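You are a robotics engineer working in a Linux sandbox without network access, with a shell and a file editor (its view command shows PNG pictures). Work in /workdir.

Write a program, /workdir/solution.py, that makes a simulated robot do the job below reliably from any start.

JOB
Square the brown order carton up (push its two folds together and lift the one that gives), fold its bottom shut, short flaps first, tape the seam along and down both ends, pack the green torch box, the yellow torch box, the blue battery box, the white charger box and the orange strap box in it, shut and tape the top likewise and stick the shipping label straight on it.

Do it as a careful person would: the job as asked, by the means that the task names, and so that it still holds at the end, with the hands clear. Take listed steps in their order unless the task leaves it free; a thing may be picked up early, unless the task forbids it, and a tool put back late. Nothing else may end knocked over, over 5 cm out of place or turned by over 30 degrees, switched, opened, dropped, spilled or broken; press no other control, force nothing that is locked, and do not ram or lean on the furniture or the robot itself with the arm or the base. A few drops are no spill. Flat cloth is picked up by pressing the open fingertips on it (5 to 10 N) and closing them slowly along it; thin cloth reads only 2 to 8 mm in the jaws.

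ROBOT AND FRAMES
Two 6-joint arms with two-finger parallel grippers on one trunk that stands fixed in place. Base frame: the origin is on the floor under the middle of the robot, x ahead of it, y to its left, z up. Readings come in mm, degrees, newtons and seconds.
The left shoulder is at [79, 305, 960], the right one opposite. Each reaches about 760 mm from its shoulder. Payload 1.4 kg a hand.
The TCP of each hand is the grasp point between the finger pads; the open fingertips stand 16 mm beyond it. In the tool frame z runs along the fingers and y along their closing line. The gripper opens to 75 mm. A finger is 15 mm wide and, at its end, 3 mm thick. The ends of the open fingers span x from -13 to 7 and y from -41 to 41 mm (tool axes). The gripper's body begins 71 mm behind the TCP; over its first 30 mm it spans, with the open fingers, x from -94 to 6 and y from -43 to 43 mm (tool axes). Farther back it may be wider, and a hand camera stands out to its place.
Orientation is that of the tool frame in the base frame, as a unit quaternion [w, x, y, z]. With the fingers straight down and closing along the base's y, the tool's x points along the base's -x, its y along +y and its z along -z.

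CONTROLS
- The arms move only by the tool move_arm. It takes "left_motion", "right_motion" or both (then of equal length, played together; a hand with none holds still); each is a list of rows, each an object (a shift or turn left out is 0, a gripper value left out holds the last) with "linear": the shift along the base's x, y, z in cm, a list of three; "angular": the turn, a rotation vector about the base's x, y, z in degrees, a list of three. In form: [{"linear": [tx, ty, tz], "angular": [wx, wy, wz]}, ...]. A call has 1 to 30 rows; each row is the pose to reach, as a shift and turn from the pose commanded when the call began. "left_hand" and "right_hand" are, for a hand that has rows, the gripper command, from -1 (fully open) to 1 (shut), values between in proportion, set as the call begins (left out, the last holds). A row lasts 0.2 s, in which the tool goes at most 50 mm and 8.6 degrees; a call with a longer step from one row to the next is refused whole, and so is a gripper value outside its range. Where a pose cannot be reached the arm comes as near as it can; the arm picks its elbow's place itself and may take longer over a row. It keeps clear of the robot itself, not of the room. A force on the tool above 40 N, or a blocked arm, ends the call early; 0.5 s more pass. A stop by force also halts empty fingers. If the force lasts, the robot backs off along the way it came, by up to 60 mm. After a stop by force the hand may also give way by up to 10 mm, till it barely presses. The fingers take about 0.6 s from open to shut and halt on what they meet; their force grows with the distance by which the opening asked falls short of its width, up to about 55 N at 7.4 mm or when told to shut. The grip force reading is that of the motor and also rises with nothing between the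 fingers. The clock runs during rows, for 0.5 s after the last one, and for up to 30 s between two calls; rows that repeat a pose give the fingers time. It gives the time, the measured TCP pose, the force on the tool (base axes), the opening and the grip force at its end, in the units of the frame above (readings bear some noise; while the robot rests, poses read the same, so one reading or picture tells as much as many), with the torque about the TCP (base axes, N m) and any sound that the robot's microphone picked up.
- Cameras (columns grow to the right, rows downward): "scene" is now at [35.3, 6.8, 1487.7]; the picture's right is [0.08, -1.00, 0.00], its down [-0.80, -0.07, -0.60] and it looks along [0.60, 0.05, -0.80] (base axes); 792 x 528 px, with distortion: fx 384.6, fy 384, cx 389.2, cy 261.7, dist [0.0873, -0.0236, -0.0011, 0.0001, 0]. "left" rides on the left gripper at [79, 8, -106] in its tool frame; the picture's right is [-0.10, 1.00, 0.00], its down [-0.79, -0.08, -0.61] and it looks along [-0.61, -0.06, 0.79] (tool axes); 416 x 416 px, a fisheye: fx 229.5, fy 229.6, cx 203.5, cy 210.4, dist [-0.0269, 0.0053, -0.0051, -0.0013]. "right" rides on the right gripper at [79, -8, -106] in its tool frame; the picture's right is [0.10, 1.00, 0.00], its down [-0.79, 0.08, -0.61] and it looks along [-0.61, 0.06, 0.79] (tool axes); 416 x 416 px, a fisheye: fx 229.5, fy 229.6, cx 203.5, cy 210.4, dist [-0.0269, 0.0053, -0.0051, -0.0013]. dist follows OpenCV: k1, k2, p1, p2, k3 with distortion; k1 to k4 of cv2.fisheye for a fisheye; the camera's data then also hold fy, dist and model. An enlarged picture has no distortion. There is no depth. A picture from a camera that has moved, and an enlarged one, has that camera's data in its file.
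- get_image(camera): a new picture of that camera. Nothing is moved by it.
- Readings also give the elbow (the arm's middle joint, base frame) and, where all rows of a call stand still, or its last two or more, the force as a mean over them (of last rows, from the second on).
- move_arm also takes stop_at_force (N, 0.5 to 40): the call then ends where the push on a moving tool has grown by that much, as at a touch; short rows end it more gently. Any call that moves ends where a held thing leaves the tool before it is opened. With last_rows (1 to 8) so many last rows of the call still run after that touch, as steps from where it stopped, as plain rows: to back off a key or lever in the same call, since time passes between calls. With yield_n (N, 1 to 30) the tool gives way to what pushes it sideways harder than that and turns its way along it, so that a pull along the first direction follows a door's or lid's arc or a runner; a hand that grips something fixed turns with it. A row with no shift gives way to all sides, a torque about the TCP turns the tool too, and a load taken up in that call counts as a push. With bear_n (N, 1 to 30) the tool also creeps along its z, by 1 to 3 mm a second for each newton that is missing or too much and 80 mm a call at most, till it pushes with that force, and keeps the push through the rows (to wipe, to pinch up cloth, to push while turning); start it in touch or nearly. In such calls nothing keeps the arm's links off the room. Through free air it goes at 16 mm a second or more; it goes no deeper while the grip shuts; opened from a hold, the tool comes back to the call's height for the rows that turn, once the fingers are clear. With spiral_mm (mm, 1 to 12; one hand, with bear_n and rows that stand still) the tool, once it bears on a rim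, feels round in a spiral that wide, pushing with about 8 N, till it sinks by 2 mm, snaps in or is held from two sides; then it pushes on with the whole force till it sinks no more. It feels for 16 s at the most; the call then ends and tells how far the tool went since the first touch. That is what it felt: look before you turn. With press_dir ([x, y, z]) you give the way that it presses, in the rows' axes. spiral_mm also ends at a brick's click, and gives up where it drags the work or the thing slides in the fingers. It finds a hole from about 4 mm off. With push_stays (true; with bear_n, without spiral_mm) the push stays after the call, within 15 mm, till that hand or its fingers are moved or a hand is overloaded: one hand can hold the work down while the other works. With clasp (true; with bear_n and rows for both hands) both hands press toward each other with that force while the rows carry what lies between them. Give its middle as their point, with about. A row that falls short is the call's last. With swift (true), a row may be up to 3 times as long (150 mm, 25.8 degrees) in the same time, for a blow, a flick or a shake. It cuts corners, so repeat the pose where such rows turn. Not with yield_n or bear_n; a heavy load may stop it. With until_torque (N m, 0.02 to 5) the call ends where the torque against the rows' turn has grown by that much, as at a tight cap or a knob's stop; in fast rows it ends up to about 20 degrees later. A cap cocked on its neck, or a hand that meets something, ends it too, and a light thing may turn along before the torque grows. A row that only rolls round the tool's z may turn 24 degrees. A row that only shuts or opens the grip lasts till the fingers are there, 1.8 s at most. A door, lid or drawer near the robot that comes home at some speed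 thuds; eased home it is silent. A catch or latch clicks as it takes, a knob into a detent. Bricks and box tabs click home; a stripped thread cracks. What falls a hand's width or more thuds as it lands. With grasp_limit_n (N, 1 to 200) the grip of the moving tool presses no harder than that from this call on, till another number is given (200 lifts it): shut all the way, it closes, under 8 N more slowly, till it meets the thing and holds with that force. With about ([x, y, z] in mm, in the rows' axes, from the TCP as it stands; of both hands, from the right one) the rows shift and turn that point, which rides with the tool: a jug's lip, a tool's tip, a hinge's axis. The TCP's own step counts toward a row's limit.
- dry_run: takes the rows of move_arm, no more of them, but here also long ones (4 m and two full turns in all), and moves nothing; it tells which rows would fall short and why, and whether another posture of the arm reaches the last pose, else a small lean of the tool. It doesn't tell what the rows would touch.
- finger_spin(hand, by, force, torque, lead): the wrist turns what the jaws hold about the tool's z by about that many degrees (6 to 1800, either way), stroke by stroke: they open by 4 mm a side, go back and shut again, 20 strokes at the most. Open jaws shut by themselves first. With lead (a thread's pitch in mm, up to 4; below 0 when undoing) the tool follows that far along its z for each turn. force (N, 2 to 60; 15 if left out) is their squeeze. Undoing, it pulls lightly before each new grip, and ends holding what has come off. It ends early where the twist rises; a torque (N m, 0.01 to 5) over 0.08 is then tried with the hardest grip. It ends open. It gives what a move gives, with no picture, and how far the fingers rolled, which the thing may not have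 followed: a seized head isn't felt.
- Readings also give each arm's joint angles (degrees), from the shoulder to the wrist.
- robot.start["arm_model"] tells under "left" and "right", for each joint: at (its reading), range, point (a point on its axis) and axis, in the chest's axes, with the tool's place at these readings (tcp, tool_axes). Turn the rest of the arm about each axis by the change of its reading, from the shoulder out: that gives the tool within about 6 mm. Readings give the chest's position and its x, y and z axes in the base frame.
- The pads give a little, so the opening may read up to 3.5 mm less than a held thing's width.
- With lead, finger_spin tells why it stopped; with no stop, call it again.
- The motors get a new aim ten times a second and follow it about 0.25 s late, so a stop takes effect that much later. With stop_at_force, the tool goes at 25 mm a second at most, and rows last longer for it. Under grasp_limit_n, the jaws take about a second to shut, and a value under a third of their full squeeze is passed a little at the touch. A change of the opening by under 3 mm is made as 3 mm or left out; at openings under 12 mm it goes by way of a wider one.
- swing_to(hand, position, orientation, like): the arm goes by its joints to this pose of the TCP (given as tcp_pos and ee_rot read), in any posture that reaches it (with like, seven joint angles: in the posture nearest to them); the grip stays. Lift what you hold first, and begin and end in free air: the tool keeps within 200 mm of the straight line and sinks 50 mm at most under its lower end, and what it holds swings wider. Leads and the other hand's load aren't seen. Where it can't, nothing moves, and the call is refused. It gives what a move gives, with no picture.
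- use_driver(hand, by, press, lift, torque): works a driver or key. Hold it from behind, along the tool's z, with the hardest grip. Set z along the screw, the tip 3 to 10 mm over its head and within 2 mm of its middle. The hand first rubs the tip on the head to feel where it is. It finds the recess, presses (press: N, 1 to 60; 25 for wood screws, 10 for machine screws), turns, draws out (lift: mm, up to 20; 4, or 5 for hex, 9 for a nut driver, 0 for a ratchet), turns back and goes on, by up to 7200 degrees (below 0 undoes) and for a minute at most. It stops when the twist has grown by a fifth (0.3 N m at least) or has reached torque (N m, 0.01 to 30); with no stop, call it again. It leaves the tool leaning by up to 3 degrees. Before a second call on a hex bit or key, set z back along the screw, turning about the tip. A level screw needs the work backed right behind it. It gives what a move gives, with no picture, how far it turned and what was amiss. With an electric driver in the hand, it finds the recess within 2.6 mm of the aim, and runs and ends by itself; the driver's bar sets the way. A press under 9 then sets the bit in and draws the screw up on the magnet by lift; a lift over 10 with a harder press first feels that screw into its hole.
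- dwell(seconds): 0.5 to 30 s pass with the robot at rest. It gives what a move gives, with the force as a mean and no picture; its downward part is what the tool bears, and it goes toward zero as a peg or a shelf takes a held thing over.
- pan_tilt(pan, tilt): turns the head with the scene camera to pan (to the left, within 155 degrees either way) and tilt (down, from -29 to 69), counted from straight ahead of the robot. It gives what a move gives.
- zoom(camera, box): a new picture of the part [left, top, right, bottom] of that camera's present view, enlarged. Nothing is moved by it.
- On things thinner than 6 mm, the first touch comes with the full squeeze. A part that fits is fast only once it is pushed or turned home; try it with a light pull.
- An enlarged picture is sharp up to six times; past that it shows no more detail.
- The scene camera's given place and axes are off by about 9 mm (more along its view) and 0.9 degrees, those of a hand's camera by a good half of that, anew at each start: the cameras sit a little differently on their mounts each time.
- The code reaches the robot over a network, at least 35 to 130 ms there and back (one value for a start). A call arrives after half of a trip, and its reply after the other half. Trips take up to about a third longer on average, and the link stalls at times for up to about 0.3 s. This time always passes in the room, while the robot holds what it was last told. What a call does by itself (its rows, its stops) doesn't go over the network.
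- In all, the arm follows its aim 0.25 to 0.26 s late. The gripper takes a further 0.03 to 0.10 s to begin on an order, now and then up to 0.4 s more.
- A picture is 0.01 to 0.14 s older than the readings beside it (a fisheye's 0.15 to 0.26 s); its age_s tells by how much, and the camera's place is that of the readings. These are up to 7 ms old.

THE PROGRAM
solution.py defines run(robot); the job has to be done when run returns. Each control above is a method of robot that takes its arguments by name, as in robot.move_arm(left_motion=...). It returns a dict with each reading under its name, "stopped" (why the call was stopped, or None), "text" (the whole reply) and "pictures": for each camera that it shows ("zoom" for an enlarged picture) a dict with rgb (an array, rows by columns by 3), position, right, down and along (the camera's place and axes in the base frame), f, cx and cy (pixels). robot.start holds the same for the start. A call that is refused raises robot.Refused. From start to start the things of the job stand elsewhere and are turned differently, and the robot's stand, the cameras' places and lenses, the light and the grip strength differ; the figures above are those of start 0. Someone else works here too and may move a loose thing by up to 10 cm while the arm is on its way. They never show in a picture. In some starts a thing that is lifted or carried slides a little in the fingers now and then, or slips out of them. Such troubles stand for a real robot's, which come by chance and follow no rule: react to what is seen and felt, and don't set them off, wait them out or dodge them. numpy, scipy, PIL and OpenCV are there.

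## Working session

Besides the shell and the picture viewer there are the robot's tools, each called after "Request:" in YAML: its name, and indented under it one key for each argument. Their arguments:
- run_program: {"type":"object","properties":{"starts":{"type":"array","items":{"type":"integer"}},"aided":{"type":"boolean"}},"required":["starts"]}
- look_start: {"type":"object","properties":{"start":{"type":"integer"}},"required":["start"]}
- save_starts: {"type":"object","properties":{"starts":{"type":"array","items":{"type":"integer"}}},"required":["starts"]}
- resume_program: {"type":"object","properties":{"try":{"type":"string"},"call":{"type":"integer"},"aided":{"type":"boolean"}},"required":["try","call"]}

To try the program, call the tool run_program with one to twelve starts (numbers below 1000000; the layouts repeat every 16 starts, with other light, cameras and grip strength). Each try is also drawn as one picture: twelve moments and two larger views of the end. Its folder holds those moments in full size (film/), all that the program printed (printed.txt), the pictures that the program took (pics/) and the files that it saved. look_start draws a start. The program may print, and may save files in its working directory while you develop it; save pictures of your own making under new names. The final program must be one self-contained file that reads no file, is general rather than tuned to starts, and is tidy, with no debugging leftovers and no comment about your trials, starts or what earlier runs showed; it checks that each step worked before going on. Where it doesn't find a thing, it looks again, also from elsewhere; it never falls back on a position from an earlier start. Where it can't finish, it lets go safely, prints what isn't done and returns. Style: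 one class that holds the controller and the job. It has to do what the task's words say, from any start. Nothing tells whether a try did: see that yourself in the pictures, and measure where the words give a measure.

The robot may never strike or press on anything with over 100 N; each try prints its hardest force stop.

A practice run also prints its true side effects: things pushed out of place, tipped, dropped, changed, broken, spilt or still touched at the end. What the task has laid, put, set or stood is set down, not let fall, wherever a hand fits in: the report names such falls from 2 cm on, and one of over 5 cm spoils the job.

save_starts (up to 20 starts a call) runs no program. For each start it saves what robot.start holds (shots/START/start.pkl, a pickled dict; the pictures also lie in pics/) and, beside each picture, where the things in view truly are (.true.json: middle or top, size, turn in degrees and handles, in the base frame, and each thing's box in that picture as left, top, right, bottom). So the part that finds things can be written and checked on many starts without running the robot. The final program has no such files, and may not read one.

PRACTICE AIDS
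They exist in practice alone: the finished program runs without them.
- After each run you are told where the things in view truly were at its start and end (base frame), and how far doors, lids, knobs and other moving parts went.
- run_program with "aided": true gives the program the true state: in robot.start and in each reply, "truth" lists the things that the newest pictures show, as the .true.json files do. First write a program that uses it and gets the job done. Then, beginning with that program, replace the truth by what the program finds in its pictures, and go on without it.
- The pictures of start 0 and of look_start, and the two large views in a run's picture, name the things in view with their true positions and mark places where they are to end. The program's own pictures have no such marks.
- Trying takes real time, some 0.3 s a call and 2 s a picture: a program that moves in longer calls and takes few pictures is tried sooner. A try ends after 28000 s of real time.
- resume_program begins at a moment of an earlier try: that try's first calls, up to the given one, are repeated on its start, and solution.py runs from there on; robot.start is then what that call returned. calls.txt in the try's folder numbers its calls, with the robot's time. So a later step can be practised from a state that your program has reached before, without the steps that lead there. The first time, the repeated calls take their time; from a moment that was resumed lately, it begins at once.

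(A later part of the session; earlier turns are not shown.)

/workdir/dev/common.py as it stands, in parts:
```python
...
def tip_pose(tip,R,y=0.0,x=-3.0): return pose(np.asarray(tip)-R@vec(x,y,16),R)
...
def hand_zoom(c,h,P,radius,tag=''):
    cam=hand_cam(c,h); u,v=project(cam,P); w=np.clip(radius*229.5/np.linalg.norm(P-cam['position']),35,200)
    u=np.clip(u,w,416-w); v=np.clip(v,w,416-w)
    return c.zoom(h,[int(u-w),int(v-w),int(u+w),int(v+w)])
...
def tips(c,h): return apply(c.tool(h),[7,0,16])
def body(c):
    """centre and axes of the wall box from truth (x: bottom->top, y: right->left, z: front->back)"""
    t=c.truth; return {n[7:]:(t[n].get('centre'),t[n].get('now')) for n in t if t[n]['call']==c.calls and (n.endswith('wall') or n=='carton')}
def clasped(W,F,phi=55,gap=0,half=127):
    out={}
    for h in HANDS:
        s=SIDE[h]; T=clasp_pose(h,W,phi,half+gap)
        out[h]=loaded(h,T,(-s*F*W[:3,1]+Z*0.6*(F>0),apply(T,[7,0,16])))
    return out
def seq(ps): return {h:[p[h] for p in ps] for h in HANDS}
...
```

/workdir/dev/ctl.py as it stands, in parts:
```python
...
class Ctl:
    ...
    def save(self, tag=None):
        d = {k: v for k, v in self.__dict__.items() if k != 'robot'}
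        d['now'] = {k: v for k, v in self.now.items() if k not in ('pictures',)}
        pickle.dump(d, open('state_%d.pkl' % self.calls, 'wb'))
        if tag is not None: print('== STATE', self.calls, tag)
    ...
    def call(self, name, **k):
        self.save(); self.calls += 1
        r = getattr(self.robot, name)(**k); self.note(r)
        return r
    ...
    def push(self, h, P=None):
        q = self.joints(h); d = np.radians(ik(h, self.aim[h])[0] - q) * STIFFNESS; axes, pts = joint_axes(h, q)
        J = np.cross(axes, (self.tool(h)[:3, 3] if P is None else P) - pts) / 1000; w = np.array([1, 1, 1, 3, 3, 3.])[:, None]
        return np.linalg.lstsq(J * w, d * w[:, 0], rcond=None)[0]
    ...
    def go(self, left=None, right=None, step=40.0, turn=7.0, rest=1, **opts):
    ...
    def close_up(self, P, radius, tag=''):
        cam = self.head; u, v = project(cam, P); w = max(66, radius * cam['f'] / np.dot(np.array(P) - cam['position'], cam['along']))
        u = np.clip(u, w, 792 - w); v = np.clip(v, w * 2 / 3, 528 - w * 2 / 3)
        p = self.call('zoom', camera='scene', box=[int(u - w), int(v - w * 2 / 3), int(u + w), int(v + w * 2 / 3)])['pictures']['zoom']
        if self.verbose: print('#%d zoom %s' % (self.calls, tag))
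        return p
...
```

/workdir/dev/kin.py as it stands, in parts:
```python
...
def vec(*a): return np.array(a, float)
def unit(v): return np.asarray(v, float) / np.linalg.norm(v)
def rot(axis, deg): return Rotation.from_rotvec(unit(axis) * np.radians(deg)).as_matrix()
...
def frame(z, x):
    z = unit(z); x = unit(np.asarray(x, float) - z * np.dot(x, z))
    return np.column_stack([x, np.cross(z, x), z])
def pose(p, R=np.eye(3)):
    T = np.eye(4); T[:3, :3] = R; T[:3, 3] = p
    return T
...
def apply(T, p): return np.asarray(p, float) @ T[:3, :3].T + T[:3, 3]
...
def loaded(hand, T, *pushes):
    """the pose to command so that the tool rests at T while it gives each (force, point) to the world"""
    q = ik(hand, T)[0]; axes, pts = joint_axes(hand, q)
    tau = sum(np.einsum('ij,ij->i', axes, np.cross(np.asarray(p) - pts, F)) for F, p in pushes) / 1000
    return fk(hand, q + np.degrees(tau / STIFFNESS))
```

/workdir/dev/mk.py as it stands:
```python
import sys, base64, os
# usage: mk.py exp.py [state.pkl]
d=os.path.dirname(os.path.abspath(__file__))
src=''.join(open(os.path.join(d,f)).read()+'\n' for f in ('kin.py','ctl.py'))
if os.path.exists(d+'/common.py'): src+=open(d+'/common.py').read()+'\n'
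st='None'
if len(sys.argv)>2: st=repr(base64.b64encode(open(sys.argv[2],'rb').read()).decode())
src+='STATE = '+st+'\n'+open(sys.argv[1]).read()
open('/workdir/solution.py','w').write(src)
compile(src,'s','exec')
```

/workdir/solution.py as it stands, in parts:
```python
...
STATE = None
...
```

Request:
run_program:
  starts: [8,6,12]
  aided: true

```text
start 8: the program ran to its end; ended at 66 s after 28 calls; force stops 0; side effects: od carton right is still touched; od carton left is still touched; picture: runs/029_start8/film.png
truly, at the start (base frame, mm): green torch box middle [645.0, 503.0, 776.0], turned -95.0 degrees; brown order carton inside top [377.0, 236.0, 833.0], turned -95.0 degrees; yellow torch box middle [555.0, 511.0, 776.0], turned -95.0 degrees; blue battery box middle [480.0, 570.0, 759.0], turned -95.0 degrees; white charger box middle [471.0, 467.0, 765.0], turned -95.0 degrees; orange strap box middle [405.0, 525.0, 760.0], turned -95.0 degrees; shipping label middle [470.0, -363.0, 823.0], turned -90.0 degrees; brown order carton back bottom flap middle [310.0, 61.0, 752.0], turned to 0.0 degrees (shut 90.0, open 0.0); brown order carton back wall middle [404.0, 53.0, 752.0], turned to 178.0 degrees (shut 90.0, open 0.0); brown order carton back top flap middle [497.0, 45.0, 752.0], turned to 0.0 degrees (shut 90.0, open 0.0); red tape gun middle [403.0, -208.0, 777.0], turned 0.0 degrees; brown order carton front bottom flap middle [326.0, 240.0, 742.0], turned to 0.0 degrees (shut 90.0, open 0.0); brown order carton left bottom flap middle [333.0, 275.0, 749.0], turned to 0.0 degrees (shut 90.0, open 0.0); brown order carton left wall middle [422.0, 267.0, 749.0], turned to 2.0 degrees (shut 90.0, open 0.0); brown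 order carton front top flap middle [513.0, 224.0, 742.0], turned to 0.0 degrees (shut 90.0, open 0.0); packing tools board middle [405.0, -293.0, 744.0], turned -90.0 degrees
truly, at the end (base frame, mm): brown order carton middle [413.0, -10.0, 782.0], turned -92.0 degrees; green torch box middle [645.0, 503.0, 776.0], turned -95.0 degrees; brown order carton inside top [367.0, -37.0, 868.0], turned -92.0 degrees; yellow torch box middle [555.0, 511.0, 776.0], turned -95.0 degrees; blue battery box middle [480.0, 570.0, 759.0], turned -95.0 degrees; white charger box middle [471.0, 467.0, 765.0], turned -95.0 degrees; orange strap box middle [405.0, 525.0, 760.0], turned -95.0 degrees; shipping label middle [470.0, -363.0, 823.0], turned -90.0 degrees; brown order carton left wall middle [414.0, 112.0, 913.0], turned to 109.3 degrees (shut 90.0, open 0.0); brown order carton left bottom flap middle [325.0, 116.0, 910.0], turned to -0.0 degrees (shut 90.0, open 0.0); brown order carton left top flap middle [504.0, 108.0, 915.0], turned to -0.0 degrees (shut 90.0, open 0.0); brown order carton right wall middle [405.0, -129.0, 835.0], turned to 109.3 degrees (shut 90.0, open 0.0); brown order carton back wall middle [407.0, -7.0, 965.0], turned to 70.7 degrees (shut 90.0, open 0.0); brown order carton right top flap middle [495.0, -133.0, 837.0], turned to 0.8 degrees (shut 90.0, open 0.0); brown order carton back top flap middle [501.0, -12.0, 968.0], turned to 0.1 degrees (shut 90.0, open 0.0); brown order carton right bottom flap middle [316.0, -125.0, 832.0], turned to -0.2 degrees (shut 90.0, open 0.0)
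truly, parts that move: brown order carton back bottom flap turns from 90 (shut) to 0 (open) degrees: 0 at the start, 0 to 0 on the way, 0 at the end; brown order carton back wall turns from 90 (shut) to 0 (open) degrees: 178 at the start, 45 to 178 on the way, 70.7 at the end; brown order carton back top flap turns from 90 (shut) to 0 (open) degrees: 0 at the start, 0 to 0.1 on the way, 0.1 at the end; brown order carton front bottom flap turns from 90 (shut) to 0 (open) degrees: 0 at the start, 0 to 0.1 on the way, 0.1 at the end; brown order carton left bottom flap turns from 90 (shut) to 0 (open) degrees: 0 at the start, 0 to 0 on the way, -0 at the end; brown order carton left wall turns from 90 (shut) to 0 (open) degrees: 2 at the start, 2 to 135 on the way, 109.3 at the end; brown order carton front top flap turns from 90 (shut) to 0 (open) degrees: 0 at the start, 0 to 0 on the way, 0 at the end; brown order carton left top flap turns from 90 (shut) to 0 (open) degrees: 0 at the start, 0 to 0 on the way, -0 at the end
#2 picture scene
>> 18 2.0 178.0; >> 22 21.6 158.4; >> over 135.0 45.0; >> back 94.4 45.0; >> free 94.4 85.6; == STATE 19 squared
#20 picture scene
>> 24 clasp ([412.0, 131.0, 834.0], 89.6) ([391.0, -122.0, 834.0], 89.6) gap 246.1 [-0.4 -7.6  0.4]
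>> 26 up ([423.0, 125.0, 921.0], 92.5) ([414.0, -129.0, 913.0], 92.5) gap 244.7 [ 0.1 -8.7  0.7]
>> 28 48 ([414.0, 112.0, 913.0], 109.3) ([405.0, -129.0, 835.0], 109.3) gap 226.8 [-0.1 -2.7  0.4]

start 6: the program ran to its end; ended at 50 s after 27 calls; force stops 2, the hardest at 40 N; side effects: none; picture: runs/029_start6/film.png
truly, at the start (base frame, mm): green torch box middle [328.0, 423.0, 776.0], turned 72.0 degrees; brown order carton inside top [362.0, 75.0, 833.0], turned -77.0 degrees; yellow torch box middle [413.0, 395.0, 776.0], turned 72.0 degrees; blue battery box middle [474.0, 321.0, 759.0], turned 72.0 degrees; white charger box middle [506.0, 420.0, 765.0], turned 72.0 degrees; orange strap box middle [556.0, 349.0, 760.0], turned 72.0 degrees; shipping label middle [517.0, -468.0, 823.0], turned -93.0 degrees; packing tools board middle [456.0, -395.0, 744.0], turned -93.0 degrees; red tape gun middle [458.0, -309.0, 777.0], turned -3.0 degrees; label feeder middle [543.0, -469.0, 785.0], turned -93.0 degrees; brown order carton left bottom flap middle [307.0, 99.0, 749.0], turned to 0.0 degrees (shut 90.0, open 0.0); order board middle [442.0, 386.0, 744.0], turned 72.0 degrees; brown order carton left wall middle [395.0, 119.0, 749.0], turned to 2.0 degrees (shut 90.0, open 0.0); brown order carton back bottom flap middle [352.0, -112.0, 752.0], turned to 0.0 degrees (shut 90.0, open 0.0); brown order carton front bottom flap middle [312.0, 63.0, 742.0], turned to 0.0 degrees (shut 90.0, open 0.0); brown order carton left top flap middle [483.0, 139.0, 749.0], turned to 0.0 degrees (shut 90.0, open 0.0)
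truly, at the end (base frame, mm): brown order carton middle [397.0, 104.0, 742.0], turned -79.0 degrees; green torch box middle [328.0, 423.0, 776.0], turned 72.0 degrees; brown order carton inside top [356.0, 97.0, 833.0], turned -79.0 degrees; yellow torch box middle [413.0, 395.0, 776.0], turned 72.0 degrees; blue battery box middle [474.0, 321.0, 759.0], turned 72.0 degrees; white charger box middle [506.0, 420.0, 765.0], turned 72.0 degrees; orange strap box middle [556.0, 349.0, 760.0], turned 72.0 degrees; shipping label middle [517.0, -467.0, 823.0], turned -93.0 degrees; brown order carton left wall middle [391.0, 139.0, 749.0], turned to 2.0 degrees (shut 90.0, open 0.0); brown order carton back wall middle [430.0, -72.0, 752.0], turned to 178.0 degrees (shut 90.0, open 0.0); brown order carton back bottom flap middle [338.0, -90.0, 752.0], turned to 0.0 degrees (shut 90.0, open 0.0); brown order carton left top flap middle [479.0, 155.0, 749.0], turned to 0.0 degrees (shut 90.0, open 0.0); brown order carton front top flap middle [489.0, 122.0, 742.0], turned to 0.3 degrees (shut 90.0, open 0.0); brown order carton left bottom flap middle [302.0, 123.0, 749.0], turned to -0.0 degrees (shut 90.0, open 0.0); red tape gun middle [451.0, -251.0, 776.0], turned 1.0 degrees; brown order carton front bottom flap middle [305.0, 87.0, 742.0], turned to 0.4 degrees (shut 90.0, open 0.0)
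truly, parts that move: brown order carton left bottom flap turns from 90 (shut) to 0 (open) degrees: 0 at the start, 0 to 0 on the way, -0 at the end; brown order carton left wall turns from 90 (shut) to 0 (open) degrees: 2 at the start, 2 to 63.7 on the way, 2 at the end; brown order carton back bottom flap turns from 90 (shut) to 0 (open) degrees: 0 at the start, 0 to 0 on the way, 0 at the end; brown order carton front bottom flap turns from 90 (shut) to 0 (open) degrees: 0 at the start, 0 to 0.5 on the way, 0.4 at the end; brown order carton left top flap turns from 90 (shut) to 0 (open) degrees: 0 at the start, 0 to 0 on the way, 0 at the end; brown order carton back wall turns from 90 (shut) to 0 (open) degrees: 178 at the start, 116.3 to 178 on the way, 178 at the end; brown order carton back top flap turns from 90 (shut) to 0 (open) degrees: 0 at the start, 0 to 0 on the way, 0 at the end; brown order carton front top flap turns from 90 (shut) to 0 (open) degrees: 0 at the start, 0 to 0.5 on the way, 0.3 at the end
#2 picture scene
>> 18 2.0 178.0; >> 22 20.5 159.5;    ! ['stops so far: 1, the hardest at 40 N', 'stopped in row 16 (left hand): the force on the tool passed its limit at 40 N (the readings are from after the stop); the commanded pose is now the measured one']
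   STOPPED stopped in row 16 (left hand): the force on the tool passed its limit at 40 N (the readings are from after the stop); the commanded pose is now the measured one
#12  l p [386.8 190.8 765.9] e [0. 0. 0.] F [-1.1  0.5  0.7] P [ 0.1 -0.1 -0.1] w 0.0 q [  4  26 142 -22  66  32]
#12  r p [ 458.4 -151.8  915.8] e [0. 0. 0.] F [ 0.7 -0.5  0.4] P [ 0.1 -0.1 -0.1] w 0.0 q [23 27 85 49 98  8]
>> over 59.5 120.5;    ! ['stops so far: 2, the hardest at 40 N', 'stopped in row 4 (left hand): the force on the tool passed its limit at 40 N (the readings are from after the stop); the commanded pose is now the measured one']
   STOPPED stopped in row 4 (left hand): the force on the tool passed its limit at 40 N (the readings are from after the stop); the commanded pose is now the measured one
#15  l p [386.3 191.6 763.9] e [0. 0. 0.] F [0.6 2.1 1.1] P [-0.   0.1  0.2] w 0.0 q [  2  28 144 -26  64  34]
#15  r p [ 452.7 -138.4  921.7] e [0. 0. 0.] F [ 0.6 -1.5  0.7] P [ 0.  0. -0.] w 0.0 q [ 27  29  82  52 106  10]
>> back 63.7 116.3;    ! ['stops so far: 2, the hardest at 40 N']
>> free 6.1 173.9; == STATE 18 squared
#19 picture scene
   ! ['stops so far: 2, the hardest at 40 N']
   ! ['stops so far: 2, the hardest at 40 N']
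   ! ['stops so far: 2, the hardest at 40 N']
>> 23 clasp ([394.0, 123.0, 755.0], 6.1) None gap 215.2 [-1.   1.3  0.4]
   ! ['stops so far: 2, the hardest at 40 N']
>> 25 up ([391.0, 139.0, 749.0], 2.0) None gap 205.6 [-0.8  2.7  0.9]
   ! ['stops so far: 2, the hardest at 40 N']
>> 27 48 ([391.0, 139.0, 749.0], 2.0) None gap 205.7 [-0.5  2.2  0.9]

start 12: the program ran to its end; ended at 61 s after 31 calls; force stops 1, the hardest at 40 N; side effects: od carton front top is still touched; od carton left top is still touched; picture: runs/029_start12/film.png
truly, at the start (base frame, mm): brown order carton middle [413.0, 77.0, 742.0], turned -101.0 degrees; green torch box middle [554.0, 423.0, 776.0], turned -79.0 degrees; brown order carton inside top [372.0, 85.0, 833.0], turned -101.0 degrees; yellow torch box middle [466.0, 405.0, 776.0], turned -79.0 degrees; blue battery box middle [377.0, 440.0, 759.0], turned -79.0 degrees; white charger box middle [398.0, 338.0, 765.0], turned -79.0 degrees; orange strap box middle [319.0, 375.0, 760.0], turned -79.0 degrees; shipping label middle [529.0, -464.0, 823.0], turned -92.0 degrees; brown order carton back bottom flap middle [286.0, -82.0, 752.0], turned to 0.0 degrees (shut 90.0, open 0.0); brown order carton right bottom flap middle [284.0, -117.0, 745.0], turned to -0.0 degrees (shut 90.0, open 0.0); brown order carton back wall middle [378.0, -100.0, 752.0], turned to 178.0 degrees (shut 90.0, open 0.0); brown order carton front bottom flap middle [321.0, 95.0, 742.0], turned to 0.0 degrees (shut 90.0, open 0.0); brown order carton left bottom flap middle [331.0, 128.0, 749.0], turned to 0.0 degrees (shut 90.0, open 0.0); brown order carton left wall middle [420.0, 111.0, 749.0], turned to 2.0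 degrees (shut 90.0, open 0.0); brown order carton back top flap middle [471.0, -118.0, 752.0], turned to 0.0 degrees (shut 90.0, open 0.0); brown order carton front top flap middle [505.0, 59.0, 742.0], turned to 0.0 degrees (shut 90.0, open 0.0)
truly, at the end (base frame, mm): brown order carton middle [327.0, 33.0, 877.0], turned -93.0 degrees; green torch box middle [554.0, 423.0, 776.0], turned -79.0 degrees; brown order carton inside top [282.0, -30.0, 942.0], turned -93.0 degrees; yellow torch box middle [466.0, 405.0, 776.0], turned -79.0 degrees; blue battery box middle [377.0, 440.0, 759.0], turned -79.0 degrees; white charger box middle [398.0, 338.0, 765.0], turned -79.0 degrees; orange strap box middle [319.0, 375.0, 760.0], turned -79.0 degrees; shipping label middle [530.0, -496.0, 823.0], turned -86.0 degrees; brown order carton left top flap middle [416.0, 27.0, 952.0], turned to -10.1 degrees (shut 90.0, open 0.0); brown order carton left wall middle [327.0, 33.0, 944.0], turned to 29.4 degrees (shut 90.0, open 0.0); brown order carton back top flap middle [413.0, -148.0, 833.0], turned to -0.9 degrees (shut 90.0, open 0.0); brown order carton front top flap middle [421.0, 32.0, 873.0], turned to -6.1 degrees (shut 90.0, open 0.0); brown order carton back wall middle [319.0, -144.0, 833.0], turned to 150.6 degrees (shut 90.0, open 0.0); brown order carton right top flap middle [409.0, -148.0, 766.0], turned to 1.0 degrees (shut 90.0, open 0.0); brown order carton left bottom flap middle [237.0, 37.0, 944.0], turned to 0.2 degrees (shut 90.0, open 0.0); brown order carton front bottom flap middle [234.0, 37.0, 877.0], turned to 0.3 degrees (shut 90.0, open 0.0)
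truly, parts that move: brown order carton back bottom flap turns from 90 (shut) to 0 (open) degrees: 0 at the start, 0 to 0 on the way, 0 at the end; brown order carton right bottom flap turns from 90 (shut) to 0 (open) degrees: -0 at the start, -0 to 0.5 on the way, 0.5 at the end; brown order carton back wall turns from 90 (shut) to 0 (open) degrees: 178 at the start, 127.9 to 178 on the way, 150.6 at the end; brown order carton front bottom flap turns from 90 (shut) to 0 (open) degrees: 0 at the start, 0 to 0.6 on the way, 0.3 at the end; brown order carton left bottom flap turns from 90 (shut) to 0 (open) degrees: 0 at the start, -0.3 to 0.2 on the way, 0.2 at the end; brown order carton left wall turns from 90 (shut) to 0 (open) degrees: 2 at the start, 2 to 52.1 on the way, 29.4 at the end; brown order carton back top flap turns from 90 (shut) to 0 (open) degrees: 0 at the start, -4.1 to 1.5 on the way, -0.9 at the end; brown order carton front top flap turns from 90 (shut) to 0 (open) degrees: 0 at the start, -6.1 to 0.4 on the way, -6.1 at the end
#2 picture scene
>> 18 2.0 178.0; >> 22 2.0 178.0; >> 26 2.0 178.0; >> 30 2.0 178.0;    ! ['stops so far: 1, the hardest at 40 N', 'stopped in row 16 (left hand): the force on the tool passed its limit at 40 N (the readings are from after the stop); the commanded pose is now the measured one']
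   STOPPED stopped in row 16 (left hand): the force on the tool passed its limit at 40 N (the readings are from after the stop); the commanded pose is now the measured one
#16  l p [444.8 214.6 756.7] e [0. 0. 0.] F [2.1 0.4 0.5] P [ 0.1 -0.1 -0.1] w 0.0 q [  0  39 114   7  61   5]
#16  r p [ 357.  -183.3  924.7] e [0. 0. 0.] F [0.4 0.1 0.5] P [-0.  -0.  -0.1] w 0.0 q [ 29  14 102  59 113  36]
>> over 2.0 178.0;    ! ['stops so far: 1, the hardest at 40 N']
>> back 2.0 178.0;    ! ['stops so far: 1, the hardest at 40 N']
>> free 2.3 177.7; == STATE 22 squared
#23 picture scene
   ! ['stops so far: 1, the hardest at 40 N']
   ! ['stops so far: 1, the hardest at 40 N']
   ! ['stops so far: 1, the hardest at 40 N']
>> 27 clasp ([336.0, -48.0, 944.0], 52.1) ([319.0, -202.0, 744.0], 52.1) gap 262.0 [ -3.2 -15.5 -10.3]
   ! ['stops so far: 1, the hardest at 40 N']
>> 29 up ([320.0, 33.0, 946.0], 29.4) ([317.0, -143.0, 766.0], 29.4) gap 200.2 [-1.6  4.6  1.2]
   ! ['stops so far: 1, the hardest at 40 N']
>> 31 48 ([327.0, 33.0, 944.0], 29.4) None gap 200.4 [-1.8  4.2  0.9]
```

```bash
cd /workdir
sed -n 1,10p runs/029_start12/calls.txt; cat >> dev/common.py <<'EOF'
def away(c):
    c.save(); c.robot.pan_tilt(pan=150,tilt=-29)
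EOF
cat > dev/e10.py <<'EOF'
def run(robot):
    c=Ctl(robot,STATE); c.verbose=False
    C=pose([413,77,740],rot(Z,-11)); RC=C[:3,:3]; mid=apply(C,[0,-120,60]); lean=rot(Y,-20)
    def both(F,inc,t,tl,down=2.5,up=0,d=9):
        a=np.radians(inc); fold=vec(0,127-434*np.cos(a),4+434*np.sin(a)); u=unit(vec(0,127,4)-fold); R=rot(X,t)@lean@frame(-Z,-X)
        T=C@pose(fold+R@vec(-4,-5,d-16),R)
        tip=apply(C,[0,129,up]); L1=tip_pose(tip,RC@rot(X,-tl)@lean@frame(-Z,-X),x=6)
        return dict(left=loaded('left',L1,(RC@(-F*u*vec(1,1,0.3)+vec(0,0,-down)),tip)),right=loaded('right',T,(RC@(F*u+vec(0,0,0.6)),apply(C,fold))))
    def see():
        c.close_up(mid,350); t=c.truth; return t['carton left wall']['now'],t['carton back wall']['centre'][2]
    for inc,t,tl in ((9,12,20),(9,-5,20),(9,-20,20),(9,-20,35),(9,12,35),(9,-20,5)):
        c.go(**both(6,inc,t,tl),step=8,rest=1); print((inc,t,tl),see(),end=': ')
        for F in (10,15,20,26):
            c.go(**both(F,inc,t,tl),step=8,rest=2); s=see(); print(F,s,end=' ')
            if s[0]>4: break
        print()
    away(c)
EOF
python3 dev/mk.py dev/e10.py runs/029_start12/state_6.pkl
```

```text
1 4.4 s move_arm
2 4.5 s get_image
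3 7.9 s move_arm
4 10.7 s move_arm
5 13.3 s move_arm
6 15.9 s move_arm
7 18.1 s move_arm
8 18.2 s zoom
9 20.0 s move_arm
10 20.1 s zoom
```

Request:
resume_program:
  try: "029_start12"
  call: 6
  aided: true

```text
start 12: the program ran to its end; ended at 52 s after 35 calls; force stops 0; side effects: od carton back is still touched; od carton left is still touched; picture: runs/030_start12/film.png
truly, at the start (base frame, mm): brown order carton middle [413.0, 77.0, 742.0], turned -101.0 degrees; green torch box middle [554.0, 423.0, 776.0], turned -79.0 degrees; brown order carton inside top [372.0, 85.0, 833.0], turned -101.0 degrees; yellow torch box middle [466.0, 405.0, 776.0], turned -79.0 degrees; blue battery box middle [377.0, 440.0, 759.0], turned -79.0 degrees; white charger box middle [398.0, 338.0, 765.0], turned -79.0 degrees; orange strap box middle [319.0, 375.0, 760.0], turned -79.0 degrees; shipping label middle [529.0, -464.0, 823.0], turned -92.0 degrees; brown order carton back bottom flap middle [286.0, -82.0, 752.0], turned to 0.0 degrees (shut 90.0, open 0.0); brown order carton right bottom flap middle [284.0, -117.0, 745.0], turned to -0.0 degrees (shut 90.0, open 0.0); brown order carton back wall middle [378.0, -100.0, 752.0], turned to 178.0 degrees (shut 90.0, open 0.0); brown order carton front bottom flap middle [321.0, 95.0, 742.0], turned to 0.0 degrees (shut 90.0, open 0.0); brown order carton left bottom flap middle [331.0, 128.0, 749.0], turned to 0.0 degrees (shut 90.0, open 0.0); brown order carton left wall middle [420.0, 111.0, 749.0], turned to 2.0 degrees (shut 90.0, open 0.0); brown order carton back top flap middle [471.0, -118.0, 752.0], turned to 0.0 degrees (shut 90.0, open 0.0); brown order carton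 front top flap middle [505.0, 59.0, 742.0], turned to 0.0 degrees (shut 90.0, open 0.0)
truly, at the end (base frame, mm): brown order carton middle [412.0, 73.0, 742.0], turned -100.0 degrees; green torch box middle [554.0, 423.0, 776.0], turned -79.0 degrees; brown order carton inside top [371.0, 80.0, 834.0], turned -100.0 degrees; yellow torch box middle [466.0, 405.0, 776.0], turned -79.0 degrees; blue battery box middle [377.0, 440.0, 759.0], turned -79.0 degrees; white charger box middle [398.0, 338.0, 765.0], turned -79.0 degrees; orange strap box middle [319.0, 375.0, 760.0], turned -79.0 degrees; shipping label middle [529.0, -464.0, 823.0], turned -92.0 degrees; brown order carton left wall middle [419.0, 114.0, 779.0], turned to 21.2 degrees (shut 90.0, open 0.0); brown order carton left bottom flap middle [331.0, 129.0, 779.0], turned to -0.0 degrees (shut 90.0, open 0.0); brown order carton back wall middle [384.0, -93.0, 811.0], turned to 158.8 degrees (shut 90.0, open 0.0); brown order carton left top flap middle [508.0, 99.0, 779.0], turned to -0.9 degrees (shut 90.0, open 0.0); brown order carton right bottom flap middle [288.0, -119.0, 774.0], turned to -0.0 degrees (shut 90.0, open 0.0); brown order carton back top flap middle [477.0, -108.0, 810.0], turned to 0.7 degrees (shut 90.0, open 0.0); brown order carton back bottom flap middle [292.0, -77.0, 811.0], turned to -0.0 degrees (shut 90.0, open 0.0); brown order carton front bottom flap middle [320.0, 89.0, 742.0], turned to 0.0 degrees (shut 90.0, open 0.0)
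truly, parts that move: brown order carton back bottom flap turns from 90 (shut) to 0 (open) degrees: 0 at the start, 0 to 0 on the way, -0 at the end; brown order carton right bottom flap turns from 90 (shut) to 0 (open) degrees: -0 at the start, -0 to -0 on the way, -0 at the end; brown order carton back wall turns from 90 (shut) to 0 (open) degrees: 178 at the start, 157.8 to 178 on the way, 158.8 at the end; brown order carton front bottom flap turns from 90 (shut) to 0 (open) degrees: 0 at the start, 0 to 0 on the way, 0 at the end; brown order carton left bottom flap turns from 90 (shut) to 0 (open) degrees: 0 at the start, 0 to 0 on the way, -0 at the end; brown order carton left wall turns from 90 (shut) to 0 (open) degrees: 2 at the start, 2 to 22.2 on the way, 21.2 at the end; brown order carton back top flap turns from 90 (shut) to 0 (open) degrees: 0 at the start, 0 to 1.5 on the way, 0.7 at the end; brown order carton front top flap turns from 90 (shut) to 0 (open) degrees: 0 at the start, 0 to 0 on the way, 0 at the end
(9, 12, 20) (2.0, 793.0): 10 (2.0, 793.0) 15 (2.0, 794.0) 20 (2.0, 793.0) 26 (2.1, 794.0) 
(9, -5, 20) (2.1, 794.0): 10 (2.1, 794.0) 15 (2.1, 794.0) 20 (22.2, 813.0) 
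(9, -20, 20) (21.2, 811.0): 10 (21.4, 811.0) 
(9, -20, 35) (21.2, 811.0): 10 (21.5, 811.0) 
(9, 12, 35) (20.3, 811.0): 10 (21.7, 812.0) 
(9, -20, 5) (20.7, 810.0): 10 (21.2, 811.0)
```

```bash
cd /workdir; python3 - <<'EOF'
s=open('dev/e10.py').read()
a=s.index("    for inc,t,tl in")
s=s[:a]+'''    for inc,t,tl in ((9,-20,20),(9,-12,20),(9,-20,35),(9,-20,5),(5,-15,20),(9,-30,20),(9,-5,20)):
        c.go(**seq([both(3,4,5,15),both(3,0.7,8,15)]),step=8,rest=3); c.go(**seq([both(5,0.7,8,15),both(5,4,8,15),both(5,inc,t,tl)]),step=8,rest=1); print((inc,t,tl),see(),end=': ')
        for F in (8,11,14,17,20,24):
            c.go(**both(F,inc,t,tl),step=8,rest=1); s=see(); print(F,s,end=' ')
            if s[0]>4: break
        print()
'''
open('dev/e10.py','w').write(s)
EOF
python3 dev/mk.py dev/e10.py runs/029_start12/state_6.pkl
```

```text
(no output)
```

Request:
resume_program:
  try: "029_start12"
  call: 6
  aided: true

```text
start 12: the program ran to its end; ended at 79 s after 43 calls; force stops 0; side effects: od carton is still touched; od carton back is still touched; picture: runs/031_start12/film.png
truly, at the start (base frame, mm): brown order carton middle [413.0, 77.0, 742.0], turned -101.0 degrees; green torch box middle [554.0, 423.0, 776.0], turned -79.0 degrees; brown order carton inside top [372.0, 85.0, 833.0], turned -101.0 degrees; yellow torch box middle [466.0, 405.0, 776.0], turned -79.0 degrees; blue battery box middle [377.0, 440.0, 759.0], turned -79.0 degrees; white charger box middle [398.0, 338.0, 765.0], turned -79.0 degrees; orange strap box middle [319.0, 375.0, 760.0], turned -79.0 degrees; shipping label middle [529.0, -464.0, 823.0], turned -92.0 degrees; brown order carton back bottom flap middle [286.0, -82.0, 752.0],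 turned to 0.0 degrees (shut 90.0, open 0.0); brown order carton right bottom flap middle [284.0, -117.0, 745.0], turned to -0.0 degrees (shut 90.0, open 0.0); brown order carton back wall middle [378.0, -100.0, 752.0], turned to 178.0 degrees (shut 90.0, open 0.0); brown order carton front bottom flap middle [321.0, 95.0, 742.0], turned to 0.0 degrees (shut 90.0, open 0.0); brown order carton left bottom flap middle [331.0, 128.0, 749.0], turned to 0.0 degrees (shut 90.0, open 0.0); brown order carton left wall middle [420.0, 111.0, 749.0], turned to 2.0 degrees (shut 90.0, open 0.0); brown order carton back top flap middle [471.0, -118.0, 752.0], turned to 0.0 degrees (shut 90.0, open 0.0); brown order carton front top flap middle [505.0, 59.0, 742.0], turned to 0.0 degrees (shut 90.0, open 0.0)
truly, at the end (base frame, mm): brown order carton middle [411.0, 76.0, 746.0], turned -100.0 degrees; green torch box middle [554.0, 423.0, 776.0], turned -79.0 degrees; brown order carton inside top [370.0, 84.0, 838.0], turned -100.0 degrees; yellow torch box middle [466.0, 405.0, 776.0], turned -79.0 degrees; blue battery box middle [377.0, 440.0, 759.0], turned -79.0 degrees; white charger box middle [398.0, 338.0, 765.0], turned -79.0 degrees; orange strap box middle [319.0, 375.0, 760.0], turned -79.0 degrees; shipping label middle [529.0, -464.0, 823.0], turned -92.0 degrees; brown order carton left wall middle [418.0, 116.0, 778.0], turned to 18.4 degrees (shut 90.0, open 0.0); brown order carton right wall middle [376.0, -131.0, 776.0], turned to 18.4 degrees (shut 90.0, open 0.0); brown order carton left bottom flap middle [330.0, 132.0, 778.0], turned to -0.0 degrees (shut 90.0, open 0.0); brown order carton back wall middle [383.0, -91.0, 808.0], turned to 161.6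 degrees (shut 90.0, open 0.0); brown order carton left top flap middle [507.0, 101.0, 778.0], turned to -0.9 degrees (shut 90.0, open 0.0); brown order carton right bottom flap middle [287.0, -116.0, 777.0], turned to 0.0 degrees (shut 90.0, open 0.0); brown order carton back top flap middle [475.0, -107.0, 807.0], turned to 0.4 degrees (shut 90.0, open 0.0); brown order carton front bottom flap middle [319.0, 92.0, 746.0], turned to 0.1 degrees (shut 90.0, open 0.0)
truly, parts that move: brown order carton back bottom flap turns from 90 (shut) to 0 (open) degrees: 0 at the start, 0 to 0 on the way, -0 at the end; brown order carton right bottom flap turns from 90 (shut) to 0 (open) degrees: -0 at the start, -0 to -0 on the way, 0 at the end; brown order carton back wall turns from 90 (shut) to 0 (open) degrees: 178 at the start, 158.4 to 178 on the way, 161.6 at the end; brown order carton front bottom flap turns from 90 (shut) to 0 (open) degrees: 0 at the start, 0 to 0.1 on the way, 0.1 at the end; brown order carton left bottom flap turns from 90 (shut) to 0 (open) degrees: 0 at the start, 0 to 0 on the way, -0 at the end; brown order carton left wall turns from 90 (shut) to 0 (open) degrees: 2 at the start, 2 to 21.6 on the way, 18.4 at the end; brown order carton back top flap turns from 90 (shut) to 0 (open) degrees: 0 at the start, 0 to 1.5 on the way, 0.4 at the end; brown order carton front top flap turns from 90 (shut) to 0 (open) degrees: 0 at the start, 0 to 0 on the way, 0 at the end
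(9, -20, 20) (2.0, 794.0): 8 (2.0, 794.0) 11 (2.0, 794.0) 14 (2.0, 794.0) 17 (2.0, 794.0) 20 (21.6, 811.0) 
(9, -12, 20) (10.0, 801.0): 8 (18.5, 810.0) 
(9, -20, 35) (9.8, 801.0): 8 (17.9, 807.0) 
(9, -20, 5) (10.4, 801.0): 8 (18.8, 808.0) 
(5, -15, 20) (10.1, 780.0): 8 (11.5, 781.0) 
(9, -30, 20) (10.2, 800.0): 8 (17.8, 806.0) 
(9, -5, 20) (10.2, 800.0): 8 (18.4, 808.0)
```

```bash
cd /workdir; cat > dev/e11.py <<'EOF'
def run(robot):
    c=Ctl(robot,STATE); c.verbose=False
    P=vec(401.5,4.5,850); W=lambda P,p,yaw=-4.7: pose(P,rot(Z,yaw)@rot(Y,p))
    F=10
    def see(t):
        c.close_up(P+vec(0,0,70),260); b=body(c); print('>>',c.calls,t,c.now['clock'],b.get('left wall'),b.get('right wall'),tips(c,'left'),tips(c,'right'),c.push('left'),c.push('right'))
    see('start')
    c.go(**clasped(W(P+vec(0,0,20),30),F),step=5,rest=1); see('up20')
    for i in range(3): c.call('dwell',seconds=3); see('dwell')
    for z in (40,60,80,100): c.go(**clasped(W(P+vec(0,0,z),30),F),step=5,rest=1); see(z)
    for i in range(2): c.call('dwell',seconds=3); see('dwell')
    for p in (33,36,42): c.go(**clasped(W(P+vec(0,0,100),p),F),step=5,turn=1,rest=1); see(p)
EOF
python3 dev/mk.py dev/e11.py runs/029_start8/state_24.pkl
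```

```text
(no output)
```

Request:
resume_program:
  try: "029_start8"
  call: 24
  aided: true

```text
start 8: the program ran to its end; ended at 97 s after 27 calls; force stops 0; side effects: none; picture: runs/032_start8/film.png
truly, at the start (base frame, mm): green torch box middle [645.0, 503.0, 776.0], turned -95.0 degrees; brown order carton inside top [377.0, 236.0, 833.0], turned -95.0 degrees; yellow torch box middle [555.0, 511.0, 776.0], turned -95.0 degrees; blue battery box middle [480.0, 570.0, 759.0], turned -95.0 degrees; white charger box middle [471.0, 467.0, 765.0], turned -95.0 degrees; orange strap box middle [405.0, 525.0, 760.0], turned -95.0 degrees; shipping label middle [470.0, -363.0, 823.0], turned -90.0 degrees; brown order carton back bottom flap middle [310.0, 61.0, 752.0], turned to 0.0 degrees (shut 90.0, open 0.0); brown order carton back wall middle [404.0, 53.0, 752.0], turned to 178.0 degrees (shut 90.0, open 0.0); brown order carton back top flap middle [497.0, 45.0, 752.0], turned to 0.0 degrees (shut 90.0, open 0.0); red tape gun middle [403.0, -208.0, 777.0], turned 0.0 degrees; brown order carton front bottom flap middle [326.0, 240.0, 742.0], turned to 0.0 degrees (shut 90.0, open 0.0); brown order carton left bottom flap middle [333.0, 275.0, 749.0], turned to 0.0 degrees (shut 90.0, open 0.0); brown order carton left wall middle [422.0, 267.0, 749.0], turned to 2.0 degrees (shut 90.0, open 0.0); brown order carton front top flap middle [513.0, 224.0, 742.0], turned to 0.0 degrees (shut 90.0, open 0.0); packing tools board middle [405.0, -293.0, 744.0], turned -90.0 degrees
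truly, at the end (base frame, mm): brown order carton middle [382.0, 18.0, 742.0], turned -95.0 degrees; green torch box middle [645.0, 503.0, 776.0], turned -95.0 degrees; brown order carton inside top [340.0, 22.0, 833.0], turned -95.0 degrees; yellow torch box middle [555.0, 511.0, 776.0], turned -95.0 degrees; blue battery box middle [480.0, 570.0, 759.0], turned -95.0 degrees; white charger box middle [471.0, 467.0, 765.0], turned -95.0 degrees; orange strap box middle [405.0, 525.0, 760.0], turned -95.0 degrees; shipping label middle [470.0, -363.0, 823.0], turned -90.0 degrees; brown order carton back wall middle [379.0, -12.0, 923.0], turned to 99.8 degrees (shut 90.0, open 0.0); brown order carton left wall middle [391.0, 129.0, 833.0], turned to 80.2 degrees (shut 90.0, open 0.0); brown order carton right wall middle [369.0, -124.0, 832.0], turned to 80.2 degrees (shut 90.0, open 0.0); brown order carton back top flap middle [472.0, -21.0, 923.0], turned to 0.1 degrees (shut 90.0, open 0.0); brown order carton right top flap middle [459.0, -131.0, 832.0], turned to 0.9 degrees (shut 90.0, open 0.0); brown order carton left bottom flap middle [302.0, 137.0, 833.0], turned to -0.0 degrees (shut 90.0, open 0.0); brown order carton left top flap middle [481.0, 121.0, 833.0], turned to -0.0 degrees (shut 90.0, open 0.0); brown order carton back bottom flap middle [285.0, -4.0, 923.0], turned to 0.1 degrees (shut 90.0, open 0.0)
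truly, parts that move: brown order carton back bottom flap turns from 90 (shut) to 0 (open) degrees: 0 at the start, 0 to 0.1 on the way, 0.1 at the end; brown order carton back wall turns from 90 (shut) to 0 (open) degrees: 178 at the start, 45 to 178 on the way, 99.8 at the end; brown order carton back top flap turns from 90 (shut) to 0 (open) degrees: 0 at the start, 0 to 0.1 on the way, 0.1 at the end; brown order carton front bottom flap turns from 90 (shut) to 0 (open) degrees: 0 at the start, 0 to 0.1 on the way, 0.1 at the end; brown order carton left bottom flap turns from 90 (shut) to 0 (open) degrees: 0 at the start, 0 to 0 on the way, -0 at the end; brown order carton left wall turns from 90 (shut) to 0 (open) degrees: 2 at the start, 2 to 135 on the way, 80.2 at the end; brown order carton front top flap turns from 90 (shut) to 0 (open) degrees: 0 at the start, 0 to 0.1 on the way, 0 at the end; brown order carton left top flap turns from 90 (shut) to 0 (open) degrees: 0 at the start, 0 to 0 on the way, -0 at the end
>> 25 start 61.1 ([412.0, 131.0, 834.0], 89.6) ([391.0, -122.0, 834.0], 89.6) [405.  130.8 852.7] [ 390.5 -114.7  861.4] [-0.4 -7.6  0.4] [ 1.9 11.5 -2.4]
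>> 27 up20 63.4 ([416.0, 128.0, 850.0], 91.7) ([385.0, -124.0, 844.0], 91.7) [407.9 128.4 870.1] [ 386.5 -116.9  871.5] [-0.8 -8.5  0.8] [0.3 7.  0.8]
>> 29 dwell 67.2 ([416.0, 128.0, 850.0], 91.7) ([386.0, -124.0, 844.0], 91.7) [407.9 128.3 870.1] [ 386.5 -117.   871.6] [-0.7 -8.6  0.8] [0.3 7.  0.8]
>> 31 dwell 71.0 ([416.0, 128.0, 850.0], 91.7) ([386.0, -124.0, 844.0], 91.7) [407.8 128.2 870.2] [ 386.6 -117.1  871.6] [-0.7 -8.6  0.8] [0.3 7.  0.8]
>> 33 dwell 74.8 ([416.0, 128.0, 850.0], 91.7) ([386.0, -124.0, 844.0], 91.7) [407.7 128.1 870.2] [ 386.6 -117.1  871.6] [-0.6 -8.7  0.9] [0.5 7.2 0.8]
>> 35 40 76.8 ([416.0, 128.0, 868.0], 91.7) ([386.0, -124.0, 863.0], 91.7) [407.8 127.9 888.7] [ 387.1 -117.3  890.9] [-0.8 -8.5  1.2] [0.1 7.1 1. ]
>> 37 60 78.9 ([414.0, 128.0, 886.0], 91.6) ([384.0, -124.0, 881.0], 91.6) [405.9 127.8 907.8] [ 385.8 -117.8  909.2] [-0.1 -9.1  1.3] [0.6 7.7 1.3]
>> 39 80 80.9 ([415.0, 128.0, 905.0], 91.4) ([384.0, -124.0, 900.0], 91.4) [406.9 127.9 927.1] [ 386.  -117.8  929.6] [-0.5 -8.6  1.6] [0.5 7.7 1. ]
>> 41 100 82.9 ([414.0, 128.0, 925.0], 91.6) ([384.0, -124.0, 920.0], 91.6) [406.7 127.7 947.8] [ 386.7 -117.9  948.9] [-0.5 -8.4  1.4] [0.4 7.7 1.2]
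>> 43 dwell 86.8 ([414.0, 128.0, 925.0], 91.6) ([385.0, -124.0, 920.0], 91.6) [406.8 127.7 947.8] [ 386.8 -118.   949. ] [-0.5 -8.4  1.4] [0.4 7.7 1.2]
>> 45 dwell 90.5 ([414.0, 128.0, 926.0], 91.6) ([385.0, -124.0, 920.0], 91.6) [406.5 127.6 948.6] [ 386.9 -118.1  949.2] [-0.3 -8.6  1.2] [0.4 7.7 1.2]
>> 47 33 92.3 ([403.0, 117.0, 931.0], 109.1) ([370.0, -114.0, 833.0], 109.1) [398.9 118.9 954. ] [ 379.4 -107.5  956.4] [-0.3 -3.8  0.6] [-0.9  0.4  0.9]
>> 49 36 94.1 ([391.0, 129.0, 833.0], 80.2) ([369.0, -124.0, 832.0], 80.2) [394.1 114.3 957.5] [ 377.2 -106.7  959.7] [ 0.3 -1.1  0.2] [ 0.2  1.4 -0.1]
>> 51 42 96.5 ([391.0, 129.0, 833.0], 80.2) ([369.0, -124.0, 832.0], 80.2) [393.2 112.8 959.1] [ 377.2 -106.   961.7] [ 0.3 -0.2  0.1] [ 0.4  1.1 -0.2]
```

```bash
cd /workdir; cat > dev/e11.py <<'EOF'
def run(robot):
    c=Ctl(robot,STATE); c.verbose=False
    P=vec(401.5,4.5,850); W=lambda P,p,yaw=-4.7: pose(P,rot(Z,yaw)@rot(Y,p))
    F=10
    def see(t):
        c.close_up(P+vec(0,0,70),260); b=body(c); print('>>',t,b.get('left wall'),b.get('right wall'),tips(c,'left'),tips(c,'right'),c.push('left'),c.push('right'))
    for z in (10,20,30): c.go(**clasped(W(P+vec(0,0,z),30),F),step=5,rest=1)
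    see('up')
    for p in (30.3,30.6,31,31.5,32,33,36): c.go(**clasped(W(P+vec(0,0,30),p),F),step=5,turn=1,rest=1); see(p)
    for z in (20,10,0,-10,-20,0,20,40): c.go(**clasped(W(P+vec(0,0,z),36),F),step=5,rest=1); see(z)
    hand_zoom(c,'left',tips(c,'left'),60); hand_zoom(c,'right',tips(c,'right'),60)
EOF
python3 dev/mk.py dev/e11.py runs/029_start8/state_24.pkl
```

```text
(no output)
```

Request:
resume_program:
  try: "029_start8"
  call: 24
  aided: true

```text
start 8: the program ran to its end; ended at 90 s after 36 calls; force stops 0; side effects: od carton right is still touched; od carton left is still touched; picture: runs/033_start8/film.png
truly, at the start (base frame, mm): green torch box middle [645.0, 503.0, 776.0], turned -95.0 degrees; brown order carton inside top [377.0, 236.0, 833.0], turned -95.0 degrees; yellow torch box middle [555.0, 511.0, 776.0], turned -95.0 degrees; blue battery box middle [480.0, 570.0, 759.0], turned -95.0 degrees; white charger box middle [471.0, 467.0, 765.0], turned -95.0 degrees; orange strap box middle [405.0, 525.0, 760.0], turned -95.0 degrees; shipping label middle [470.0, -363.0, 823.0], turned -90.0 degrees; brown order carton back bottom flap middle [310.0, 61.0, 752.0], turned to 0.0 degrees (shut 90.0, open 0.0); brown order carton back wall middle [404.0, 53.0, 752.0], turned to 178.0 degrees (shut 90.0, open 0.0); brown order carton back top flap middle [497.0, 45.0, 752.0], turned to 0.0 degrees (shut 90.0, open 0.0); red tape gun middle [403.0, -208.0, 777.0], turned 0.0 degrees; brown order carton front bottom flap middle [326.0, 240.0, 742.0], turned to 0.0 degrees (shut 90.0, open 0.0); brown order carton left bottom flap middle [333.0, 275.0, 749.0], turned to 0.0 degrees (shut 90.0, open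 0.0); brown order carton left wall middle [422.0, 267.0, 749.0], turned to 2.0 degrees (shut 90.0, open 0.0); brown order carton front top flap middle [513.0, 224.0, 742.0], turned to 0.0 degrees (shut 90.0, open 0.0); packing tools board middle [405.0, -293.0, 744.0], turned -90.0 degrees
truly, at the end (base frame, mm): brown order carton middle [398.0, 3.0, 742.0], turned -96.0 degrees; green torch box middle [645.0, 503.0, 776.0], turned -95.0 degrees; brown order carton inside top [356.0, 7.0, 833.0], turned -96.0 degrees; yellow torch box middle [555.0, 511.0, 776.0], turned -95.0 degrees; orange strap box middle [405.0, 525.0, 760.0], turned -95.0 degrees; shipping label middle [470.0, -363.0, 823.0], turned -90.0 degrees; brown order carton left wall middle [410.0, 129.0, 834.0], turned to 89.8 degrees (shut 90.0, open 0.0); brown order carton right wall middle [385.0, -124.0, 834.0], turned to 89.8 degrees (shut 90.0, open 0.0); brown order carton left bottom flap middle [320.0, 138.0, 834.0], turned to -0.0 degrees (shut 90.0, open 0.0); brown order carton right top flap middle [475.0, -131.0, 833.0], turned to 1.6 degrees (shut 90.0, open 0.0); brown order carton left top flap middle [499.0, 120.0, 834.0], turned to -0.0 degrees (shut 90.0, open 0.0); brown order carton right bottom flap middle [296.0, -115.0, 833.0], turned to -0.2 degrees (shut 90.0, open 0.0); red tape gun middle [423.0, -192.0, 777.0], turned -4.0 degrees; brown order carton back wall middle [397.0, 3.0, 925.0], turned to 90.2 degrees (shut 90.0, open 0.0); brown order carton back bottom flap middle [304.0, 12.0, 925.0], turned to 0.0 degrees (shut 90.0, open 0.0); brown order carton back top flap middle [491.0, -7.0, 925.0], turned to 0.0 degrees (shut 90.0, open 0.0)
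truly, parts that move: brown order carton back bottom flap turns from 90 (shut) to 0 (open) degrees: 0 at the start, 0 to 0 on the way, 0 at the end; brown order carton back wall turns from 90 (shut) to 0 (open) degrees: 178 at the start, 84.7 to 178 on the way, 90.2 at the end; brown order carton back top flap turns from 90 (shut) to 0 (open) degrees: 0 at the start, 0 to 0 on the way, 0 at the end; brown order carton front bottom flap turns from 90 (shut) to 0 (open) degrees: 0 at the start, 0 to 0.6 on the way, 0.6 at the end; brown order carton left bottom flap turns from 90 (shut) to 0 (open) degrees: 0 at the start, 0 to 0 on the way, -0 at the end; brown order carton left wall turns from 90 (shut) to 0 (open) degrees: 2 at the start, 2 to 95.3 on the way, 89.8 at the end; brown order carton front top flap turns from 90 (shut) to 0 (open) degrees: 0 at the start, 0 to 0 on the way, 0 at the end; brown order carton right wall turns from 90 (shut) to 0 (open) degrees: 89.6 at the start, 89.6 to 95.3 on the way, 89.8 at the end
>> up ([415.0, 128.0, 859.0], 91.8) ([386.0, -124.0, 852.0], 91.8) [406.6 127.4 880.1] [ 386.7 -117.7  879.9] [-0.5 -8.4  1. ] [0.3 7.3 1.2]
>> 30.3 ([415.0, 128.0, 859.0], 91.8) ([386.0, -124.0, 851.0], 91.8) [406.8 127.6 879.7] [ 386.7 -117.6  879.9] [-0.7 -8.3  1.1] [0.3 7.3 1.2]
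>> 30.6 ([415.0, 128.0, 859.0], 91.7) ([385.0, -124.0, 852.0], 91.7) [407.2 127.6 879.5] [ 386.5 -117.6  880.1] [-0.7 -8.2  1.1] [0.4 7.5 1. ]
>> 31 ([414.0, 128.0, 857.0], 91.3) ([385.0, -124.0, 852.0], 91.3) [406.5 127.6 878.3] [ 386.4 -117.9  880.2] [-0.4 -8.4  1.4] [0.6 7.7 1.1]
>> 31.5 ([415.0, 127.0, 859.0], 91.5) ([385.0, -124.0, 852.0], 91.5) [407.3 127.6 879.9] [ 386.5 -117.9  880.5] [-0.6 -8.4  1. ] [0.6 7.7 0.9]
>> 32 ([414.0, 128.0, 858.0], 91.3) ([384.0, -124.0, 853.0], 91.3) [407.3 127.4 879.1] [ 386.7 -117.9  880.5] [-0.6 -8.3  1.2] [0.6 7.7 1. ]
>> 33 ([414.0, 127.0, 859.0], 93.7) ([385.0, -124.0, 843.0], 93.6) [407.6 127.5 879.8] [ 385.8 -117.5  881.4] [-0.7 -8.2  1. ] [0.7 7.8 0.8]
>> 36 ([406.0, 128.0, 855.0], 95.3) ([380.0, -123.0, 834.0], 95.3) [407.8 127.2 882.4] [ 385.9 -116.6  883.9] [-0.9 -8.1  0.4] [0.8 7.9 0.2]
>> 20 ([406.0, 128.0, 855.0], 95.3) ([380.0, -123.0, 834.0], 95.3) [407.8 127.4 872.5] [ 385.1 -116.9  875.6] [-0.7 -8.3  0.3] [ 1.5  8.8 -0.3]
>> 10 ([407.0, 128.0, 854.0], 95.3) ([380.0, -123.0, 834.0], 95.3) [407.7 127.3 863.1] [ 385.2 -116.9  866.1] [-0.7 -8.3  0.1] [ 1.7  8.8 -0.5]
>> 0 ([407.0, 128.0, 852.0], 95.0) ([380.0, -123.0, 834.0], 95.0) [408.5 127.4 853.5] [ 384.9 -116.8  859.4] [-0.9 -8.1  0.2] [ 2.2  9.8 -1.6]
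>> -10 ([408.0, 129.0, 849.0], 94.3) ([382.0, -123.0, 834.0], 94.2) [409.  127.6 844.8] [ 386.6 -116.5  860.3] [-0.9 -8.7 -0.2] [ 2.7 11.1 -4.6]
>> -20 ([411.0, 130.0, 834.0], 91.0) ([385.0, -122.0, 834.0], 91.0) [410.2 129.3 833.7] [ 388.3 -115.   860.6] [-0.7 -9.5 -0. ] [ 2.5 10.4 -7.1]
>> 0 ([410.0, 129.0, 834.0], 90.1) ([385.0, -123.0, 834.0], 90.1) [410.9 128.1 851.4] [ 388.3 -116.7  858.9] [-1.6 -7.9  0.8] [ 0.4  7.6 -0.9]
>> 20 ([410.0, 129.0, 834.0], 89.9) ([385.0, -123.0, 834.0], 89.9) [410.2 127.9 872.4] [ 385.5 -117.   874.9] [-1.3 -8.2  0.4] [ 1.3  8.5 -0.2]
>> 40 ([410.0, 129.0, 834.0], 89.8) ([385.0, -124.0, 834.0], 89.8) [409.9 127.6 893.1] [ 386.5 -117.1  894.7] [-1.3 -7.8  0.3] [0.8 7.9 0. ]
#59 zoom left
#60 zoom right
```

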